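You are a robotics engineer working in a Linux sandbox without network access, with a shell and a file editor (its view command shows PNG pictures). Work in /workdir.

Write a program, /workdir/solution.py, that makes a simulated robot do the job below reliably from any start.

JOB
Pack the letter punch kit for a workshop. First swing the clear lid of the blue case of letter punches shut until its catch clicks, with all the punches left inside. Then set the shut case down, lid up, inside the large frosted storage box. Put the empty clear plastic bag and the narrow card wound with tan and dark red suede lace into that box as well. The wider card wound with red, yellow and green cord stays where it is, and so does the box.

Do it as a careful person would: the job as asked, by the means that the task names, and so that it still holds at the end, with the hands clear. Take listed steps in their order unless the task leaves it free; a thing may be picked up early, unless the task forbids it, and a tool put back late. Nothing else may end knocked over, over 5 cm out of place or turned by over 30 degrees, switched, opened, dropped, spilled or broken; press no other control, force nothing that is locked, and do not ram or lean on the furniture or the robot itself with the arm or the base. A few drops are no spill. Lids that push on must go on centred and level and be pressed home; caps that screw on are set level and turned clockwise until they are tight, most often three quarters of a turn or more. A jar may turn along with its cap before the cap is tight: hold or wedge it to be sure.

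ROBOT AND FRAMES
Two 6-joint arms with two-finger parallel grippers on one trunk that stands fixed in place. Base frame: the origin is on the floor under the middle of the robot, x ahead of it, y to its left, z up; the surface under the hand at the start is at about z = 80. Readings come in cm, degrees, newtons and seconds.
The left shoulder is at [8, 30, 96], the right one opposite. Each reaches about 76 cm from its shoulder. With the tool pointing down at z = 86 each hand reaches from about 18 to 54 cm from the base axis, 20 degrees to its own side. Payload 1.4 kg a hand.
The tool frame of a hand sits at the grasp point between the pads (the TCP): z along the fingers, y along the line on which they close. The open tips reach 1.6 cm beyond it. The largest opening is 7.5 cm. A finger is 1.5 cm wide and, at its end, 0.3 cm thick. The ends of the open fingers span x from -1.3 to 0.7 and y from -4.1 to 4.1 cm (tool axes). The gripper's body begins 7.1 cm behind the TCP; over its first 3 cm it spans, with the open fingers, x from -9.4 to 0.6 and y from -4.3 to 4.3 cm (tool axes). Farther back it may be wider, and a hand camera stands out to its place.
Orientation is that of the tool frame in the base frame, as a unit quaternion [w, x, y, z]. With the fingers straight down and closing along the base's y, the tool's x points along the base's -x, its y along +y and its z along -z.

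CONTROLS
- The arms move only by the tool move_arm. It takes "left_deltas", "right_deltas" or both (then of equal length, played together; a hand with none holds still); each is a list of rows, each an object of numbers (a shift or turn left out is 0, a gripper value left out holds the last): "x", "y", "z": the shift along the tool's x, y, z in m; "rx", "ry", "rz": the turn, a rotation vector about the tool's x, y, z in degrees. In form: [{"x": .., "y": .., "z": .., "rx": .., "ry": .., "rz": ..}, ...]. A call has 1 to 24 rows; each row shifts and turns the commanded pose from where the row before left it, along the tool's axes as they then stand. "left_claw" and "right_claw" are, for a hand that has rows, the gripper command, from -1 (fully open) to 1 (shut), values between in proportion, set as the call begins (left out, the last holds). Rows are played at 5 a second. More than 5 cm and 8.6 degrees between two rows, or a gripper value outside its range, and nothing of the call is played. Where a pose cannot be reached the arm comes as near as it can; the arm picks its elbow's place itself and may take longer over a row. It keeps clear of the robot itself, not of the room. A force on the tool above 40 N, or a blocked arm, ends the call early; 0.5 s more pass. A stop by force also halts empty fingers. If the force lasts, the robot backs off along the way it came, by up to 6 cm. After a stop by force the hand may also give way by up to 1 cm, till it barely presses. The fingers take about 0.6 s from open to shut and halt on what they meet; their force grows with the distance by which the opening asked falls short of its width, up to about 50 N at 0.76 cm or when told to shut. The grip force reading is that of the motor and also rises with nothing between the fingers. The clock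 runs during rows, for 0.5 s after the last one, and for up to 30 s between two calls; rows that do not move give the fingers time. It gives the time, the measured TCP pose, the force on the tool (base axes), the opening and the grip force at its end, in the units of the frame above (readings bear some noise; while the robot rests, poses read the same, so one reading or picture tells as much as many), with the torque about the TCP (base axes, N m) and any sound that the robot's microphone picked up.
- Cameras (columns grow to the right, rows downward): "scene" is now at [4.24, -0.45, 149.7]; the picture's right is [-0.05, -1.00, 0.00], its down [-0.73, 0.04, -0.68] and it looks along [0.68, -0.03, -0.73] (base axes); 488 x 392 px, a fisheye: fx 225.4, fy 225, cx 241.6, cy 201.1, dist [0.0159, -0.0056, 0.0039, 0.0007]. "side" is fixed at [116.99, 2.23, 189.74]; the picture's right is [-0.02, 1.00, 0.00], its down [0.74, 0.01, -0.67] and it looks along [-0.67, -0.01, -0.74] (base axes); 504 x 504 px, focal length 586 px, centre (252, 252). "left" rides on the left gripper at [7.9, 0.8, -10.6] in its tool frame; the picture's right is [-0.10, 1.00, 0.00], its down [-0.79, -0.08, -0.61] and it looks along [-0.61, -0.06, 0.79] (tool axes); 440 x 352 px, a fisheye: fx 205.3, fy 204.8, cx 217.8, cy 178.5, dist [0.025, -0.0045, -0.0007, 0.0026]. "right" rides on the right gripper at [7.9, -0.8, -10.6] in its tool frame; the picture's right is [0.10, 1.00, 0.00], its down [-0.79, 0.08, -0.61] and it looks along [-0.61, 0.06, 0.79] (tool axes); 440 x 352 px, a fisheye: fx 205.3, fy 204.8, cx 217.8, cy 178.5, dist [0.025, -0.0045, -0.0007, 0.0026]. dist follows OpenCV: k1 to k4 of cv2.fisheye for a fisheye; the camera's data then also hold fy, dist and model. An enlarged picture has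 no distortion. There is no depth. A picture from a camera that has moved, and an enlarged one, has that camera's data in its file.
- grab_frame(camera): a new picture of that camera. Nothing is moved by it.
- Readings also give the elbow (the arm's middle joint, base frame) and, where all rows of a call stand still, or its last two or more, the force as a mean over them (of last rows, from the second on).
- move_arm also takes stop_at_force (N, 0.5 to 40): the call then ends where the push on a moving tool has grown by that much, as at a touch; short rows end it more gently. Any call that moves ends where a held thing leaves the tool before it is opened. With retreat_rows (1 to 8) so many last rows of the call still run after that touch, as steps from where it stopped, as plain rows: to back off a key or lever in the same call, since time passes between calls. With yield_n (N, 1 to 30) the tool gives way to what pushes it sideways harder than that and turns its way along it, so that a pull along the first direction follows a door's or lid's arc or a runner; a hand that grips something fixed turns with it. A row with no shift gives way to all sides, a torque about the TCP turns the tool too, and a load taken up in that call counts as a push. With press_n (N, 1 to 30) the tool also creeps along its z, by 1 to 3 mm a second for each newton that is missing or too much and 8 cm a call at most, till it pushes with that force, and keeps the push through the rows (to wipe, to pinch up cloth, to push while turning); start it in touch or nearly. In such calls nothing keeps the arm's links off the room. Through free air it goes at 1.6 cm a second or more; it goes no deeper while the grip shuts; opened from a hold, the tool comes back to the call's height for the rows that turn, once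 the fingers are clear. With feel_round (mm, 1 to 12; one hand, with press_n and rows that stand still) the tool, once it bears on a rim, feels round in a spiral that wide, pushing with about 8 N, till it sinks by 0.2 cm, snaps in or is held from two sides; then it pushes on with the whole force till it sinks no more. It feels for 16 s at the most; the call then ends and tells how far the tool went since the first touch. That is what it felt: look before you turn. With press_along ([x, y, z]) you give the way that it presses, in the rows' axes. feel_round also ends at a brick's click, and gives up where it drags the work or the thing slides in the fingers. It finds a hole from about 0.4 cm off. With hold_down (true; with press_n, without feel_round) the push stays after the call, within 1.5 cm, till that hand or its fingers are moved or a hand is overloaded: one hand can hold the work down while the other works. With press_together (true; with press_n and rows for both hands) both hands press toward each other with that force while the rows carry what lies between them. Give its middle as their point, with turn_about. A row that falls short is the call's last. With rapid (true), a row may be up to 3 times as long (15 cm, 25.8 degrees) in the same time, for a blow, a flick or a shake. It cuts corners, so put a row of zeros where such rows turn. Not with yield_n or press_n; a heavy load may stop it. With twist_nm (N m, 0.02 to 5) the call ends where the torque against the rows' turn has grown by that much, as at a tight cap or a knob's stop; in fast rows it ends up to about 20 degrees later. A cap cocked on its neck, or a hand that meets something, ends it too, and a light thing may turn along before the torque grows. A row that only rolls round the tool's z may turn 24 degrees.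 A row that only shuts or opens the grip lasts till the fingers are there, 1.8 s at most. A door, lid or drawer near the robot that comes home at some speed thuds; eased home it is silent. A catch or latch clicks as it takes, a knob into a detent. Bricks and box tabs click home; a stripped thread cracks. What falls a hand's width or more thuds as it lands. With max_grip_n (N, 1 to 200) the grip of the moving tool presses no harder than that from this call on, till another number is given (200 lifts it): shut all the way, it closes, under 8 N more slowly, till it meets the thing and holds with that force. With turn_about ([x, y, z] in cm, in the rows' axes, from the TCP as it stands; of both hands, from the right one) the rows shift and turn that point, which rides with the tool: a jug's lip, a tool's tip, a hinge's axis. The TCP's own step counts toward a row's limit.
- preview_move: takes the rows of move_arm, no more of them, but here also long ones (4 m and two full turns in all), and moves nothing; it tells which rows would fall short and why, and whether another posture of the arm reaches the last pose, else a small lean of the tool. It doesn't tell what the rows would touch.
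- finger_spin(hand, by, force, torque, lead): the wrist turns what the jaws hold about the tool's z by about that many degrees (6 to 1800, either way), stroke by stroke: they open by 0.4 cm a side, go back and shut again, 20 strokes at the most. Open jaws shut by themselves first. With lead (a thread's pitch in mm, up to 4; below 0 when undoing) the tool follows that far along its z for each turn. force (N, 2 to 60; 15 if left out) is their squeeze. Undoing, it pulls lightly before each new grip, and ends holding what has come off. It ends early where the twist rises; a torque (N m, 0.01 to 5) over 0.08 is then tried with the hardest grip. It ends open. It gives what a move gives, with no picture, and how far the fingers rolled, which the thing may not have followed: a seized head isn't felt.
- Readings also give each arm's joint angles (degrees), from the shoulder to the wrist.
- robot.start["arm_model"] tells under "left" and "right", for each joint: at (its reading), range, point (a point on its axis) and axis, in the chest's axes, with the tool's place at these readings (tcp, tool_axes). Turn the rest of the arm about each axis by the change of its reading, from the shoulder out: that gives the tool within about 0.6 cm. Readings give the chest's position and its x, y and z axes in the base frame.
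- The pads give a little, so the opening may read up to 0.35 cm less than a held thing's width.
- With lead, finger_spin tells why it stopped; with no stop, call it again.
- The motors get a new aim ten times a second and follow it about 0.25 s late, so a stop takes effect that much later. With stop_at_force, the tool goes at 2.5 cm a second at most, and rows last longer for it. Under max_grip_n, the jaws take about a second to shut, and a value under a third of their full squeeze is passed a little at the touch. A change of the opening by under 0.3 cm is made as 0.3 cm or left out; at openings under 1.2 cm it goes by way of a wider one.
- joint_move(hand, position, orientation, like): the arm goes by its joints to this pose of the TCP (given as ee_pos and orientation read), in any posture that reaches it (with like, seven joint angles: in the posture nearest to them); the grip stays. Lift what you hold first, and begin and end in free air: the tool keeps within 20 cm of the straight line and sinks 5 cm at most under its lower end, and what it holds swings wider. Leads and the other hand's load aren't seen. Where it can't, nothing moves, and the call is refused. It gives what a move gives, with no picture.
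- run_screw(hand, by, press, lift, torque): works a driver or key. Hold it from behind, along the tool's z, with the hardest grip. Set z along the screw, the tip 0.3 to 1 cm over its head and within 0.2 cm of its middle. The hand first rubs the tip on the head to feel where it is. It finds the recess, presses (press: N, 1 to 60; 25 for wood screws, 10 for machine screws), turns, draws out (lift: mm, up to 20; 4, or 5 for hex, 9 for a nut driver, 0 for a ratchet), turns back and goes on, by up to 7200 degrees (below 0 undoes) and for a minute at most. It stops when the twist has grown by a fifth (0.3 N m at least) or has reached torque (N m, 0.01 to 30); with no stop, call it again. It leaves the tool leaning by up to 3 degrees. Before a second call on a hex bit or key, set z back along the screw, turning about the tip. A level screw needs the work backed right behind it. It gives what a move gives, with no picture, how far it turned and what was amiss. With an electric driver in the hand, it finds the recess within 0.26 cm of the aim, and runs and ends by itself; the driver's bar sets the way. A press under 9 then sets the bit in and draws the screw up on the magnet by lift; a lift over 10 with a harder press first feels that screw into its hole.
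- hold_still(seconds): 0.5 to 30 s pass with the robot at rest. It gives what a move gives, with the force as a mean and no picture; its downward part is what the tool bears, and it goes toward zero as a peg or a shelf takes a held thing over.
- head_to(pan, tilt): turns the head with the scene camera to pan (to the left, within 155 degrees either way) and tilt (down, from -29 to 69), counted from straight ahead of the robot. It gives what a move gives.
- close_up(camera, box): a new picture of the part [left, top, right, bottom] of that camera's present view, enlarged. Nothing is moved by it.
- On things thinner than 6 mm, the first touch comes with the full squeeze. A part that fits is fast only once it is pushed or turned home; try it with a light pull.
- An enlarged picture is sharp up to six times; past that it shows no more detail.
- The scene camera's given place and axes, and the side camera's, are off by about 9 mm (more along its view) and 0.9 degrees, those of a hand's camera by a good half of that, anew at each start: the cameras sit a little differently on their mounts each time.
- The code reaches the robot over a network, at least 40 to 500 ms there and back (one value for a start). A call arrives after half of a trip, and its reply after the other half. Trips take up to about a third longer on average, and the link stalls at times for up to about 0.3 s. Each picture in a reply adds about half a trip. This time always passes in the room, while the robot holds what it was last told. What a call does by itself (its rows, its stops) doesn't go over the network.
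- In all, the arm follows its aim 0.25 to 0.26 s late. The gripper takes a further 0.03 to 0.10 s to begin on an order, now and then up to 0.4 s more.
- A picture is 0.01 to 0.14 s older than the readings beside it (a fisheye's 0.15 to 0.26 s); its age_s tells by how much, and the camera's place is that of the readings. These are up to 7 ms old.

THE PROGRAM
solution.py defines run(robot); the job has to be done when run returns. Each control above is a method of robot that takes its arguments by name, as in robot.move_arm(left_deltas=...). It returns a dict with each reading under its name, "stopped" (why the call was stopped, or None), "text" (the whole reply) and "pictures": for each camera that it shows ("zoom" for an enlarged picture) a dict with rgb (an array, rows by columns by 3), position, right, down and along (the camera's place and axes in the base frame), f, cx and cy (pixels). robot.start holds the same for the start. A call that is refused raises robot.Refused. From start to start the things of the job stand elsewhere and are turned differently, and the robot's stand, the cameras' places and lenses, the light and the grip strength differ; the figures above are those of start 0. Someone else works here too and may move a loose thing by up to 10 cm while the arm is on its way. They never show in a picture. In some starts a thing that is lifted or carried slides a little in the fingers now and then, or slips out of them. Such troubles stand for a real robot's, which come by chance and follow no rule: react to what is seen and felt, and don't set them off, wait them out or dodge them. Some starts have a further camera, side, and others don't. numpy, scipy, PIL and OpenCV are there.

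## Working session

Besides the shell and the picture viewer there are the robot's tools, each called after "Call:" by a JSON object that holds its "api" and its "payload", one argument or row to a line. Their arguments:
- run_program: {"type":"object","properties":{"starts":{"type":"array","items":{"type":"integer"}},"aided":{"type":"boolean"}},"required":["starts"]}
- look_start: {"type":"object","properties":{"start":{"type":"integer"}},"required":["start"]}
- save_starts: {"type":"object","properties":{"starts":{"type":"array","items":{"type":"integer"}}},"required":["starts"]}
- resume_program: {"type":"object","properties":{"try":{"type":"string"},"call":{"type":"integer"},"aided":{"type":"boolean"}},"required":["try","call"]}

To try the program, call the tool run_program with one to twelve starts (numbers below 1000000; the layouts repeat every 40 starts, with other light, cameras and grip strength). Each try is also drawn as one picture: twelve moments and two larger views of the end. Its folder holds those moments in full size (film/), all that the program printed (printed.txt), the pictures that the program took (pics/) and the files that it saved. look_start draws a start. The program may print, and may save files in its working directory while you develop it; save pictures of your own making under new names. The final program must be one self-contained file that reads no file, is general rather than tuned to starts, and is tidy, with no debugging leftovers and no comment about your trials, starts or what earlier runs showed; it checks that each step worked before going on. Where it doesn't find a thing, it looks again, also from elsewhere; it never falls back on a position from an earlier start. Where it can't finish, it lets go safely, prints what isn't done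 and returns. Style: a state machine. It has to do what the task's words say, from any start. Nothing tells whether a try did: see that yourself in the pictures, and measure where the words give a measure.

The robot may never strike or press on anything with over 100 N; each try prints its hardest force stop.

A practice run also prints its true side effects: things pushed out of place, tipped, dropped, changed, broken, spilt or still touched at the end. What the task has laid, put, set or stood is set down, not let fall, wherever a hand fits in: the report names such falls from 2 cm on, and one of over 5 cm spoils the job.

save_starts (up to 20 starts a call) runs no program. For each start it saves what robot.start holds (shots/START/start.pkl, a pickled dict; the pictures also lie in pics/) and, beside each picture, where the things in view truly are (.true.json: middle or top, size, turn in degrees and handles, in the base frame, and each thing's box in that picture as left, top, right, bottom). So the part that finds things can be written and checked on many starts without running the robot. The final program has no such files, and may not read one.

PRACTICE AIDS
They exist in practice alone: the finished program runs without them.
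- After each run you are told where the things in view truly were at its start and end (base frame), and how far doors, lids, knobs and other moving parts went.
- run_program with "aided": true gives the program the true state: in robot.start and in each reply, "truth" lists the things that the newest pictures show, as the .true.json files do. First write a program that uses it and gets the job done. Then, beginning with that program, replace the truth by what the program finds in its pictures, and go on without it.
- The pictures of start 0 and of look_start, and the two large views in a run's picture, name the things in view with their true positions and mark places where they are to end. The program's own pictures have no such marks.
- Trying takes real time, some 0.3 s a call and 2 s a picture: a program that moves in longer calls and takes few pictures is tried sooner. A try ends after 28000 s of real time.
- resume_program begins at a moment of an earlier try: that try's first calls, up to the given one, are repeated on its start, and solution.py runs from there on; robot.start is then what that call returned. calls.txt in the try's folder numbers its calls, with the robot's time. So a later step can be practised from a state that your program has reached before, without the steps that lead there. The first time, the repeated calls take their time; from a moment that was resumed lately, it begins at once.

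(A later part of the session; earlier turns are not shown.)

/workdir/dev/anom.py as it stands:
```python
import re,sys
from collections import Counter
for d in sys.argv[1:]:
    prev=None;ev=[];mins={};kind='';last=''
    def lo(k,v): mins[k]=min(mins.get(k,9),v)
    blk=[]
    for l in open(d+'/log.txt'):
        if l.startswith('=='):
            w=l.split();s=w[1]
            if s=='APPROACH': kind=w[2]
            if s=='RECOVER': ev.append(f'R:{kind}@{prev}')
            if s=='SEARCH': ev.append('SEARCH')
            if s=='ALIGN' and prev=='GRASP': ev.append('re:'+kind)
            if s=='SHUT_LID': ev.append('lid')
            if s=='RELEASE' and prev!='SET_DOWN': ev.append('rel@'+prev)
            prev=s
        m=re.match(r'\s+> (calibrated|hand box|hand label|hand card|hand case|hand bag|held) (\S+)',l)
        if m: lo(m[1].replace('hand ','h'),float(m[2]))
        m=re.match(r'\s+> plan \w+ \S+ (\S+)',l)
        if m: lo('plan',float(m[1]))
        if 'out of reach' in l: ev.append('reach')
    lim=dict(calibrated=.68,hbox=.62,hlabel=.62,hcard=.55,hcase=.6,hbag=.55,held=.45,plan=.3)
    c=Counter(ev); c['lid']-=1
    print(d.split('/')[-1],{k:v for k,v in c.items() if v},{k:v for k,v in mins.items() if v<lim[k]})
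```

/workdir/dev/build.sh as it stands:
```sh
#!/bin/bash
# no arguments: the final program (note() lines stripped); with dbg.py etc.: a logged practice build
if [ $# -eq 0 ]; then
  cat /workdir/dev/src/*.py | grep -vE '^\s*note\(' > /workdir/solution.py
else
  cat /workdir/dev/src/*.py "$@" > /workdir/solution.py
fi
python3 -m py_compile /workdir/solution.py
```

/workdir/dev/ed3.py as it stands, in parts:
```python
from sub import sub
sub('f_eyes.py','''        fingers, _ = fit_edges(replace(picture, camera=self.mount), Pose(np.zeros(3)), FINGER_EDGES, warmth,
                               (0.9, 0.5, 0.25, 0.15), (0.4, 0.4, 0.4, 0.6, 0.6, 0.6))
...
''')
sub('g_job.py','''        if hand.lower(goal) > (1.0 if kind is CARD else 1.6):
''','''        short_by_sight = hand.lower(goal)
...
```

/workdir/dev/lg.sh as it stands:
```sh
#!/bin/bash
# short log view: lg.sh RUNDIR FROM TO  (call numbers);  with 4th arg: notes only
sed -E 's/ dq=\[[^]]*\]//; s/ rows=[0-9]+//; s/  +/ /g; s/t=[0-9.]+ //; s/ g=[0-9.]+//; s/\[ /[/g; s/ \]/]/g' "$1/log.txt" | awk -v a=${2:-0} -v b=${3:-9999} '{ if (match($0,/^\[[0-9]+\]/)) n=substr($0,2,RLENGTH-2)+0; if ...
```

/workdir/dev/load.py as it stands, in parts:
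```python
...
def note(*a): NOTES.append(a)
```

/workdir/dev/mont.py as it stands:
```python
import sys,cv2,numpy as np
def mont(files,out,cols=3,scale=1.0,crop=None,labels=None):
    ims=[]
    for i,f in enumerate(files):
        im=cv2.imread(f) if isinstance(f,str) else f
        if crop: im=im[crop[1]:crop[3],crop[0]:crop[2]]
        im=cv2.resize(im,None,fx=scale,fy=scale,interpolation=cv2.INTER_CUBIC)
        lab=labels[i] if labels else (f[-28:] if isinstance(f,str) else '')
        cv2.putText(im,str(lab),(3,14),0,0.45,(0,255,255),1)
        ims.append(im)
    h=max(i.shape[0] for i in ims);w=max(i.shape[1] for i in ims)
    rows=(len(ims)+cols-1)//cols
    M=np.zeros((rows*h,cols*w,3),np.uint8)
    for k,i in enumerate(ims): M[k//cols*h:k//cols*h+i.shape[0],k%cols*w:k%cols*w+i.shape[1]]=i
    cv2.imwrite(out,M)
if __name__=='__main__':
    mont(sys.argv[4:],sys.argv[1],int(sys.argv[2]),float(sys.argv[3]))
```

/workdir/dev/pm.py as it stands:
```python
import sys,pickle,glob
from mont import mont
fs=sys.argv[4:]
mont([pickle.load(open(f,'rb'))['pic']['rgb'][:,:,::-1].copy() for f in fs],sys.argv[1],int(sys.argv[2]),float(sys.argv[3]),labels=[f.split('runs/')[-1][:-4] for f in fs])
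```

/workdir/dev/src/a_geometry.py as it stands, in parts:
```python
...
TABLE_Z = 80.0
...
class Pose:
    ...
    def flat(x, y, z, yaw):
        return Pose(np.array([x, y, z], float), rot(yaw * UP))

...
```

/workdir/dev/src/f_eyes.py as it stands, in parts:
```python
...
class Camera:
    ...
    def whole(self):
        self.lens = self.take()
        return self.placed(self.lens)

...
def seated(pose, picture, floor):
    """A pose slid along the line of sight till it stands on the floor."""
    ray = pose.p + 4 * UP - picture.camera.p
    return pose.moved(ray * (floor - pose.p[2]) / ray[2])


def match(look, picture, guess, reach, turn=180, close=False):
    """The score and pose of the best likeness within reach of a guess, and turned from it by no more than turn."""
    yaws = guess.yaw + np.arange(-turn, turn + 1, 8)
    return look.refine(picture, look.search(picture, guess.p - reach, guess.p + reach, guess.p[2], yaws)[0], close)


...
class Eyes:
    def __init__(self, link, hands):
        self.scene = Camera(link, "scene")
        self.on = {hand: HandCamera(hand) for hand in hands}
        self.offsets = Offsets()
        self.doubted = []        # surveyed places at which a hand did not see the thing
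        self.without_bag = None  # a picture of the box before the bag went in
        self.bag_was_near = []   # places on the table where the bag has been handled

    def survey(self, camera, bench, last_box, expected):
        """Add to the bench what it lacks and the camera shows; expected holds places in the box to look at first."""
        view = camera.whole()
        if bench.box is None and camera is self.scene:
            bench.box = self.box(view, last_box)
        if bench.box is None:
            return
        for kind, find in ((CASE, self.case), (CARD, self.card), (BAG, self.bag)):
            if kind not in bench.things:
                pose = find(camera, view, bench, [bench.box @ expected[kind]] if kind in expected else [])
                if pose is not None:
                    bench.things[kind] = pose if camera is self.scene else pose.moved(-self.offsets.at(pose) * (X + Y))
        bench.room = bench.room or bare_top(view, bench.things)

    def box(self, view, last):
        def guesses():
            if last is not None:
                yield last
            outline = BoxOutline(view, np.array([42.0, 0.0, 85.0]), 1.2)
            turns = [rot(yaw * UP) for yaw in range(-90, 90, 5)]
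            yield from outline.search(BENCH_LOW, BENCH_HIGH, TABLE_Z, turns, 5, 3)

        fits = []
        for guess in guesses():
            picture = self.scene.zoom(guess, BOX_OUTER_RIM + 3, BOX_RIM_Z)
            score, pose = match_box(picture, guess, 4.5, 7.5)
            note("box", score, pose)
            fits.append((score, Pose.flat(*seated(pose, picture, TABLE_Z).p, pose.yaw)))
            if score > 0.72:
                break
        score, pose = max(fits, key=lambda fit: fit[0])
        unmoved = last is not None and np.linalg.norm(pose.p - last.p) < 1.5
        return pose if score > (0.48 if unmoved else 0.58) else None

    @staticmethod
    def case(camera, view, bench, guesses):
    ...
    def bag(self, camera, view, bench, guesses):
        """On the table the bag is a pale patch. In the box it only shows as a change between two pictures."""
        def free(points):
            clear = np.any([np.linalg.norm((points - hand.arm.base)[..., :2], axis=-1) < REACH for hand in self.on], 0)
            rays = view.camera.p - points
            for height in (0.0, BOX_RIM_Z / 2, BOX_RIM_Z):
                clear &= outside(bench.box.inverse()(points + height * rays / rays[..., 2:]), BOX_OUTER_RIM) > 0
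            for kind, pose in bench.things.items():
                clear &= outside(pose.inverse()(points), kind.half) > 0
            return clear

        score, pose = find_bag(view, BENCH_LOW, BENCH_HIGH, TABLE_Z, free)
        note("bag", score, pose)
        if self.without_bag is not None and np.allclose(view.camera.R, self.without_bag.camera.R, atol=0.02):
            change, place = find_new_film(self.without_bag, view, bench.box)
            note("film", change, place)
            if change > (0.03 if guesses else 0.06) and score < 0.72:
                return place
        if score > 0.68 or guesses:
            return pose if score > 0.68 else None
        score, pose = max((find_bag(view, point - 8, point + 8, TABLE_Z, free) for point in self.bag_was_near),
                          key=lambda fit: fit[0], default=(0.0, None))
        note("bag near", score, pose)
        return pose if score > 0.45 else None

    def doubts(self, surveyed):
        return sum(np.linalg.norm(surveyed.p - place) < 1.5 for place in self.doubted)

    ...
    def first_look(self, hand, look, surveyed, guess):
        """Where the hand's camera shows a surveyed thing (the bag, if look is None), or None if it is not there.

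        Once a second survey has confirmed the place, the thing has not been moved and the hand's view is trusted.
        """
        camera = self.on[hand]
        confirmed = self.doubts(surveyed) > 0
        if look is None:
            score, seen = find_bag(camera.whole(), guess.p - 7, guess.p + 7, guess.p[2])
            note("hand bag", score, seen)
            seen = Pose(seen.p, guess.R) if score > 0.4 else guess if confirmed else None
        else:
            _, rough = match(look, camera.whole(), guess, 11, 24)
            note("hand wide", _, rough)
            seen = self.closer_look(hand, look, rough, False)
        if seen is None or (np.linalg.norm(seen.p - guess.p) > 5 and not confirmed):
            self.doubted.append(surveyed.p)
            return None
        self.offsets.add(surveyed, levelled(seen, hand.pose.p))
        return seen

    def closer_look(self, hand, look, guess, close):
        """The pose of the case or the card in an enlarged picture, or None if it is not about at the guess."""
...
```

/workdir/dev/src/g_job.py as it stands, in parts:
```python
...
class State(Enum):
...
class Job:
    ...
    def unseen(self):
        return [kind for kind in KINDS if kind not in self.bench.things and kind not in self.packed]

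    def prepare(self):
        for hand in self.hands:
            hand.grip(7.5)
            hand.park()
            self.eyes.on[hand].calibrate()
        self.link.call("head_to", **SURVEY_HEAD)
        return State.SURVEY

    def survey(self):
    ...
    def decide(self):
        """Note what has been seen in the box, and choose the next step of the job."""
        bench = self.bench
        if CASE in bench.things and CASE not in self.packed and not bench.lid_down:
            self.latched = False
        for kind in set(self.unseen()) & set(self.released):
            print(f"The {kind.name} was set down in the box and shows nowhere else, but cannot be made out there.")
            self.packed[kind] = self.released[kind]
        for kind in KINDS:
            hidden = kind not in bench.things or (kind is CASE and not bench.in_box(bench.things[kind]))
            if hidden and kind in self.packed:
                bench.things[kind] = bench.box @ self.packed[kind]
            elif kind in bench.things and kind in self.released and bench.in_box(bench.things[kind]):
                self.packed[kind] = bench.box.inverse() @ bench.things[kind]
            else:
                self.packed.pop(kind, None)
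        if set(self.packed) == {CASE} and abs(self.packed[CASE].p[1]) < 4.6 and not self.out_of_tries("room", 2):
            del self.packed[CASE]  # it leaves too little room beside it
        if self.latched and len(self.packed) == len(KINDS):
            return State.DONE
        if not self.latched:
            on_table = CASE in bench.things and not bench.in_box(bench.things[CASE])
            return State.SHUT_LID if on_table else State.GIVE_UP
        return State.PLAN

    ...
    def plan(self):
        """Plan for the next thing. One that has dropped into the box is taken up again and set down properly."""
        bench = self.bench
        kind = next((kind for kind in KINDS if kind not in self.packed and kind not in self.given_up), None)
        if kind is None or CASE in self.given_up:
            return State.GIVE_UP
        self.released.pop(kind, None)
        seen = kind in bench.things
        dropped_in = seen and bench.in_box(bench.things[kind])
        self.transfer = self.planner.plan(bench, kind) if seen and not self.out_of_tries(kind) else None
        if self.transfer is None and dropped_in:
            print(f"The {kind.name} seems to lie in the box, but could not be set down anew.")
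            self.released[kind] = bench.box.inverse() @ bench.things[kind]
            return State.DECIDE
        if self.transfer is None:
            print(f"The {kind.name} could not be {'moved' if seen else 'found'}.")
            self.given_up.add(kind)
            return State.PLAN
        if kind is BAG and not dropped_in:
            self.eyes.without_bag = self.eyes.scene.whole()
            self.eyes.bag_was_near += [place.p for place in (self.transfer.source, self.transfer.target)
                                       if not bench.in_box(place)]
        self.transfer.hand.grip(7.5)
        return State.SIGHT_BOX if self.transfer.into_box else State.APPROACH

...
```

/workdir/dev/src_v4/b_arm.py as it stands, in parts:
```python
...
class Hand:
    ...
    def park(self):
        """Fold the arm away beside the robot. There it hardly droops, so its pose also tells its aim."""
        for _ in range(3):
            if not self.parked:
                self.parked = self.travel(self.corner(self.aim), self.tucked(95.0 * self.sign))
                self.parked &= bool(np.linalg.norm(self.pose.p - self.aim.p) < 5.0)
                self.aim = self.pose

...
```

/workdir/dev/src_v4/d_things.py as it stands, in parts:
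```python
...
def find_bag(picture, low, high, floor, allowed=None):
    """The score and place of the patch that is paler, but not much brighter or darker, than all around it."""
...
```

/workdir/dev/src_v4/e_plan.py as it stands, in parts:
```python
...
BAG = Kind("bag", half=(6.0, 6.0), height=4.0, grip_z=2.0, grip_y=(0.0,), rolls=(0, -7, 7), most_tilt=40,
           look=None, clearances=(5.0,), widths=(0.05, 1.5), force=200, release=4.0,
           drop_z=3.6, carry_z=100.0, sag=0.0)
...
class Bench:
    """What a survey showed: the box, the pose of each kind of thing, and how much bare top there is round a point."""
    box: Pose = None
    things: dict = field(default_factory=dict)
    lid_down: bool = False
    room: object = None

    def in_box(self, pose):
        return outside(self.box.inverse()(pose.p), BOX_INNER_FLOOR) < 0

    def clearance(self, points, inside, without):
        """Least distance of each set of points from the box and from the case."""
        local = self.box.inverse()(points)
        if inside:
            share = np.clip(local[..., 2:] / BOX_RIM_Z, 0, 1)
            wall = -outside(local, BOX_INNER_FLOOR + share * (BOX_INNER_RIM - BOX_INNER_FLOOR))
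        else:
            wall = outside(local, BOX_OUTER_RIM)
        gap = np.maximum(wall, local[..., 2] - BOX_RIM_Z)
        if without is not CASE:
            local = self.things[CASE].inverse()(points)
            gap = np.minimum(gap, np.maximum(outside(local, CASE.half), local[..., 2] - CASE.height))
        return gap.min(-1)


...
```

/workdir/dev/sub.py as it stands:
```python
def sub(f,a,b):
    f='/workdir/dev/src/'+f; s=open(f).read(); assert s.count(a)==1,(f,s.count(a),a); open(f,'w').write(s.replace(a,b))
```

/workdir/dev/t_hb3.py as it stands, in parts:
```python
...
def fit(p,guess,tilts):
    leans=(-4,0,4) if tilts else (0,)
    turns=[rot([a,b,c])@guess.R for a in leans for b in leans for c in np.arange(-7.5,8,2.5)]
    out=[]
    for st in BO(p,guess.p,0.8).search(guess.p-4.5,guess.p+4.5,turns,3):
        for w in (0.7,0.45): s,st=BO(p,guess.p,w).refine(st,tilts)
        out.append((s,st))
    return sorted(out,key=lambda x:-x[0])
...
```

```bash
cd /workdir/dev; grep -B1 -E "hand box|> box 0.5" ../runs/024_start152/log.txt | grep pic | cut -c1-40 | tr '\n' ';'; grep -B1 -E "hand wide 0.59" ../runs/023_start137/log.txt | grep pic | cut -c1-40; R=../runs/024_start152; f=$(grep -B1 -E "hand box 0.47" $R/log.txt | head -1 | sed -E 's/^\[([0-9]+)\].*/\1/'); g=$(grep -B1 -E "> box 0.54" $R/log.txt | head -1 | sed -E 's/^\[([0-9]+)\].*/\1/'); h=$(grep -B1 -E "hand wide 0.59" ../runs/023_start137/log.txt | head -1 | sed -E 's/^\[([0-9]+)\].*/\1/'); python3 pm.py view/a.png 3 1 $R/p$(printf %03d $f)_*.pkl $R/p$(printf %03d $g)_*.pkl ../runs/023_start137/p$(printf %03d $h)_*.pkl
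```

```text
[48] pic right ;[103] pic scene [268, 136, 384, 232];[142] pic scene [269, 137, 385, 232];[153] pic right ;[183] pic scene [269, 137, 385, 232];[186] pic scene [270, 138, 386, 229];[222] pic scene [269, 137, 386, 233];[232] pic right ;[270] pic scene [269, 137, 386, 233];[46] pic left 
[60] pic left 
```

View /workdir/dev/view/a.png

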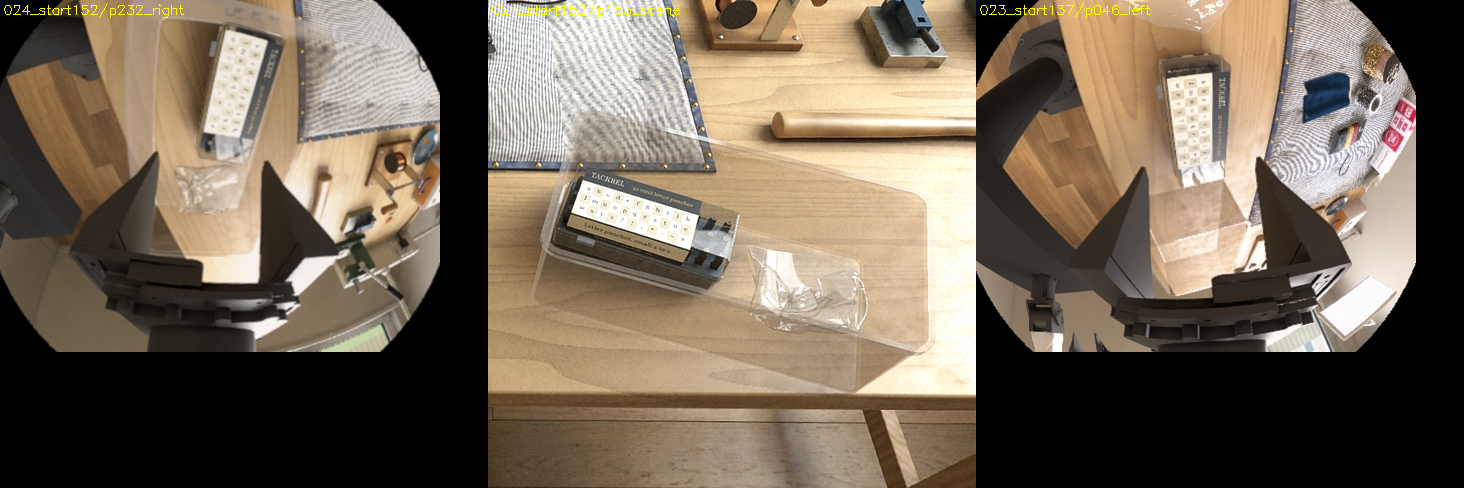

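```bash
cd /workdir/dev; cat > ed4.py <<'E'
from sub import sub
sub('f_eyes.py','''            note("box", score, pose)
            fits.append((score, Pose.flat(*seated(pose, picture, TABLE_Z).p, pose.yaw)))
            if score > 0.72:
                break
        score, pose = max(fits, key=lambda fit: fit[0])
        unmoved = last is not None and np.linalg.norm(pose.p - last.p) < 1.5
        return pose if score > (0.48 if unmoved else 0.58) else None
''','''            note("box", score, pose)
            pose = Pose.flat(*seated(pose, picture, TABLE_Z).p, pose.yaw)
            unmoved = last is not None and np.linalg.norm(pose.p - last.p) < 1.5
            fits.append((score + 0.15 * unmoved, pose))
            if fits[-1][0] > 0.72:
                break
        score, pose = max(fits, key=lambda fit: fit[0])
        return pose if score > 0.58 else None
''')
sub('f_eyes.py','''            _, rough = match(look, camera.whole(), guess, 11, 24)
            note("hand wide", _, rough)
            seen = self.closer_look(hand, look, rough, False)
''','''            view = camera.whole()
            near, wide = (match(look, view, guess, reach, 24) for reach in (4, 11))
            note("hand wide", *near, *wide)
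            seen = self.closer_look(hand, look, (wide if wide[0] > near[0] + 0.08 else near)[1], False)
''')
E
python3 ed4.py; cd ..;  W=150 dev/lg.sh runs/024_start150 0 300 n | grep -B6 -A8 SEARCH | cut -c1-120;  W=150 dev/lg.sh runs/024_start153 0 100 n | grep -B5 -A6 SEARCH | cut -c1-120; W=150 dev/lg.sh runs/023_start141 0 100 n | grep -B5 -A6 SEARCH | cut -c1-120
```

```text
 > card 0.44 <45.34 -44.55 80.30 y-160.7>
 > card 0.43 <45.50 -44.77 80.00 y-160.3>
 > card 0.37 <58.66 34.92 80.00 y-89.4>
 > card 0.42 <63.42 -70.82 80.00 y-162.0>
 > bag 0.53 <25.15 -30.35 80.00 y0.0>
 > film 0.07 <45.69 -46.94 80.30 y0.0>
== SEARCH
 > card 0.41 <45.26 -44.90 80.30 y-160.9>
 > card 0.41 <45.48 -45.10 80.00 y-160.9>
 > card 0.34 <16.91 67.54 80.00 y86.5>
 > card 0.42 <63.44 -71.20 80.00 y-161.6>
 > card 0.46 <45.91 -44.63 80.30 y-161.5>
 > box 1.02 <38.02 -24.03 81.38 y9.1>
 > case 0.79 <38.28 11.85 80.00 y0.5> 0.41 <39.13 10.98 80.00 y-163.9> 0.44
 > card 0.74 <36.21 42.22 80.00 y-83.5>
 > bag 0.67 <37.73 29.98 80.00 y0.0>
 > bag near 0.00 None
== SEARCH
 > bag 0.70 <37.17 30.02 80.00 y0.0>
== SHUT_LID
 > hand wide 0.78 <37.48 10.26 80.00 y-3.2>
 > hand case 0.76 <37.55 10.27 80.00 y-3.4>
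[37] left p=[36.24, 13.76, 87.16] lag=[0.09 0.27 0.71] [-0.6 -0.3 -0.1] F=[-0.3, -0.3, 3.4] w=0.0 ['heard: click']
== SURVEY
--
 > box 1.00 <38.23 -24.24 81.12 y9.1>
 > case 0.33 <35.63 10.16 80.00 y26.1> 0.89 <38.10 11.72 80.00 y0.5> 0.80
 > card 0.74 <36.21 42.22 80.00 y-83.5>
 > bag 0.61 <37.70 30.06 80.00 y0.0>
 > bag near 0.00 None
== SEARCH
 > bag 0.61 <37.06 30.02 80.00 y0.0>
 > bag near 0.00 None
 > bag 0.59 <38.08 29.61 80.00 y0.0>
 > bag near 0.00 None
 > bag 0.59 <37.62 29.85 80.00 y0.0>
 > bag near 0.00 None
 > box 0.74 <50.03 -27.82 80.14 y-10.6>
 > case 0.37 <45.42 4.04 80.00 y26.6> 0.88 <48.09 5.60 80.00 y0.4> 0.87
 > card 0.70 <42.46 35.68 80.00 y-87.1>
 > bag 0.65 <47.89 24.14 80.00 y0.0>
 > bag near 0.00 None
== SEARCH
 > bag 0.66 <47.79 24.39 80.00 y0.0>
 > bag near 0.00 None
 > bag 0.63 <47.76 23.54 80.00 y0.0>
 > bag near 0.00 None
 > bag 0.65 <47.96 24.19 80.00 y0.0>
 > bag near 0.00 None
--
 > box 0.75 <50.08 -27.83 80.11 y-10.7>
 > case 0.36 <44.42 4.08 80.00 y22.3> 0.88 <46.94 5.43 80.00 y-3.8> 0.89
 > card 0.70 <42.45 35.70 80.00 y-87.2>
 > bag 0.64 <47.77 23.88 80.00 y0.0>
 > bag near 0.00 None
== SEARCH
 > bag 0.66 <47.65 24.17 80.00 y0.0>
 > bag near 0.00 None
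 > bag 0.65 <47.71 23.55 80.00 y0.0>
 > bag near 0.00 None
```

```bash
cd /workdir; for d in runs/02[0-4]_*; do W=150 dev/lg.sh $d 0 2000 n | awk -v d=$d '/^== SEARCH/{s=1;o="";next} /^== /{if(s&&o!="")print d,o; s=0} s&&/> bag 0/{o=o" "$3}' | head -3; done | head -30
```

```text
runs/020_start101  0.66 0.62 0.66 0.70
runs/020_start101  0.66 0.64 0.66 0.69
runs/020_start110  0.83
runs/020_start110  0.55 0.50 0.55 0.49 0.54 0.44 0.64
runs/021_start113  0.65 0.62 0.62 0.63 0.71
runs/021_start119  0.75
runs/022_start119  0.43 0.44 0.51 0.74
runs/022_start119  0.45 0.44 0.43 0.45 0.74
runs/022_start119  0.46 0.46 0.45 0.44 0.84
runs/023_start119  0.45 0.42 0.51 0.73
runs/023_start119  0.45 0.46 0.42 0.43 0.74
runs/023_start119  0.42 0.43 0.44 0.42 0.84
runs/023_start141  0.66 0.63 0.65 0.65 0.72
runs/023_start141  0.66 0.65 0.66 0.66 0.70
runs/024_start153  0.70
runs/024_start153  0.61 0.59 0.59 0.61 0.67 0.64 0.61 0.32
```

```bash
cd /workdir/dev; cat > ed5.py <<'E'
from sub import sub
sub('e_plan.py','''    lid_down: bool = False
    room: object = None
''','''    lid_down: bool = False
    room: object = None
    faint_bag: tuple = (0.55, None)  # score and pose of the best patch that is too faint to be trusted at once
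''')
sub('f_eyes.py','''        if score > 0.68 or guesses:
            return pose if score > 0.68 else None
''','''        if score > 0.68 or guesses:
            return pose if score > 0.68 else None
        if score > bench.faint_bag[0]:
            bench.faint_bag = score, pose
''')
sub('f_eyes.py','''places on the table where the bag has been handled''','''places on the table where the bag has been seen or put''')
sub('g_job.py','''        for hand in self.hands:
            hand.park()
        return State.GIVE_UP if self.bench.box is None else State.DECIDE
''','''        for hand in self.hands:
            hand.park()
        _, faint_bag = self.bench.faint_bag
        if faint_bag is not None and BAG in self.unseen():
            self.bench.things[BAG] = faint_bag
        return State.GIVE_UP if self.bench.box is None else State.DECIDE
''')
sub('g_job.py','''        for kind in set(self.unseen()) & set(self.released):
''','''        if BAG in bench.things and not bench.in_box(bench.things[BAG]):
            self.eyes.bag_was_near.append(bench.things[BAG].p)
        for kind in set(self.unseen()) & set(self.released):
''')
sub('g_job.py','''            self.eyes.bag_was_near += [place.p for place in (self.transfer.source, self.transfer.target)
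                                       if not bench.in_box(place)]
''','''            self.eyes.bag_was_near += [] if self.transfer.into_box else [self.transfer.target.p]
''')
E
python3 ed5.py; grep -n "def bag" -A32 src/f_eyes.py; grep -n "def plan(self):" -A28 src/g_job.py
```

```text
189:    def bag(self, camera, view, bench, guesses):
190-        """On the table the bag is a pale patch. In the box it only shows as a change between two pictures."""
191-        def free(points):
192-            clear = np.any([np.linalg.norm((points - hand.arm.base)[..., :2], axis=-1) < REACH for hand in self.on], 0)
193-            rays = view.camera.p - points
194-            for height in (0.0, BOX_RIM_Z / 2, BOX_RIM_Z):
195-                clear &= outside(bench.box.inverse()(points + height * rays / rays[..., 2:]), BOX_OUTER_RIM) > 0
196-            for kind, pose in bench.things.items():
197-                clear &= outside(pose.inverse()(points), kind.half) > 0
198-            return clear
199-
200-        score, pose = find_bag(view, BENCH_LOW, BENCH_HIGH, TABLE_Z, free)
201-        note("bag", score, pose)
202-        if self.without_bag is not None and np.allclose(view.camera.R, self.without_bag.camera.R, atol=0.02):
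203-            change, place = find_new_film(self.without_bag, view, bench.box)
204-            note("film", change, place)
205-            if change > (0.03 if guesses else 0.06) and score < 0.72:
206-                return place
207-        if score > 0.68 or guesses:
208-            return pose if score > 0.68 else None
209-        if score > bench.faint_bag[0]:
210-            bench.faint_bag = score, pose
211-        score, pose = max((find_bag(view, point - 8, point + 8, TABLE_Z, free) for point in self.bag_was_near),
212-                          key=lambda fit: fit[0], default=(0.0, None))
213-        note("bag near", score, pose)
214-        return pose if score > 0.45 else None
215-
216-    def doubts(self, surveyed):
217-        return sum(np.linalg.norm(surveyed.p - place) < 1.5 for place in self.doubted)
218-
219-    def sidestep(self, surveyed):
220-        """A shift of the viewpoint that is new after each look at this place that has failed."""
221-        doubts = self.doubts(surveyed)
172:    def plan(self):
173-        """Plan for the next thing. One that has dropped into the box is taken up again and set down properly."""
174-        bench = self.bench
175-        kind = next((kind for kind in KINDS if kind not in self.packed and kind not in self.given_up), None)
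176-        if kind is None or CASE in self.given_up:
177-            return State.GIVE_UP
178-        self.released.pop(kind, None)
179-        seen = kind in bench.things
180-        dropped_in = seen and bench.in_box(bench.things[kind])
181-        self.transfer = self.planner.plan(bench, kind) if seen and not self.out_of_tries(kind) else None
182-        if self.transfer is None and dropped_in:
183-            print(f"The {kind.name} seems to lie in the box, but could not be set down anew.")
184-            self.released[kind] = bench.box.inverse() @ bench.things[kind]
185-            return State.DECIDE
186-        if self.transfer is None:
187-            print(f"The {kind.name} could not be {'moved' if seen else 'found'}.")
188-            self.given_up.add(kind)
189-            return State.PLAN
190-        if kind is BAG and not dropped_in:
191-            self.eyes.without_bag = self.eyes.scene.whole()
192-            self.eyes.bag_was_near += [] if self.transfer.into_box else [self.transfer.target.p]
193-        self.transfer.hand.grip(7.5)
194-        return State.SIGHT_BOX if self.transfer.into_box else State.APPROACH
195-
196-    def sight_box(self):
197-        """Look at the box with the hand that will go into it, to have the target in that arm's own terms."""
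198-        transfer, hand = self.transfer, self.transfer.hand
199-        hand.travel(self.planner.box_view(hand, self.bench.box, transfer.release_pose()))
200-        box = self.eyes.box_from_hand(hand, self.bench.box)
```

```bash
cd /workdir; grep -H "> hand bag" runs/01[7-9]_*/log.txt runs/02[0-4]_*/log.txt | grep -v -E "022_start119|021_start119" | awk '{print $5, $1}' | sort -n | head -12; grep -h "> hand bag" runs/01[7-9]_*/log.txt runs/02[0-4]_*/log.txt | wc -l
```

```text
0.55 runs/022_start130/log.txt:
0.60 runs/020_start104/log.txt:
0.61 runs/018_start36/log.txt:
0.61 runs/020_start111/log.txt:
0.62 runs/023_start141/log.txt:
0.64 runs/017_start9/log.txt:
0.64 runs/019_start5/log.txt:
0.65 runs/017_start17/log.txt:
0.65 runs/017_start33/log.txt:
0.65 runs/018_start36/log.txt:
0.65 runs/018_start37/log.txt:
0.65 runs/024_start152/log.txt:
145
```

```bash
cd /workdir/dev; cat > ed6.py <<'E'
from sub import sub
sub('f_eyes.py','''if score > 0.4 else guess if confirmed else None''','''if score > 0.42 else None''')
sub('f_eyes.py','''        camera = self.on[hand]
        confirmed = self.doubts(surveyed) > 0
        if look is None:
            score, seen = find_bag(camera.whole(), guess.p - 7, guess.p + 7, guess.p[2])
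''','''        view = self.on[hand].whole()
        if look is None:
            score, seen = find_bag(view, guess.p - 7, guess.p + 7, guess.p[2])
''')
sub('f_eyes.py','''            view = camera.whole()
            near, wide''','''            near, wide''')
sub('f_eyes.py','''> 5 and not confirmed):''','''> 5 and not self.doubts(surveyed)):''')
sub('g_job.py','''            self.eyes.bag_was_near += [] if self.transfer.into_box else [self.transfer.target.p]
''','''            if not self.transfer.into_box:
                self.eyes.bag_was_near.append(self.transfer.target.p)
''')
E
python3 ed6.py; ./build.sh dbg.py; grep -n "def first_look" -A20 src/f_eyes.py
```

```text
224:    def first_look(self, hand, look, surveyed, guess):
225-        """Where the hand's camera shows a surveyed thing (the bag, if look is None), or None if it is not there.
226-
227-        Once a second survey has confirmed the place, the thing has not been moved and the hand's view is trusted.
228-        """
229-        view = self.on[hand].whole()
230-        if look is None:
231-            score, seen = find_bag(view, guess.p - 7, guess.p + 7, guess.p[2])
232-            note("hand bag", score, seen)
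233-            seen = Pose(seen.p, guess.R) if score > 0.42 else None
234-        else:
235-            near, wide = (match(look, view, guess, reach, 24) for reach in (4, 11))
236-            note("hand wide", *near, *wide)
237-            seen = self.closer_look(hand, look, (wide if wide[0] > near[0] + 0.08 else near)[1], False)
238-        if seen is None or (np.linalg.norm(seen.p - guess.p) > 5 and not self.doubts(surveyed)):
239-            self.doubted.append(surveyed.p)
240-            return None
241-        self.offsets.add(surveyed, levelled(seen, hand.pose.p))
242-        return seen
243-
244-    def closer_look(self, hand, look, guess, close):
```

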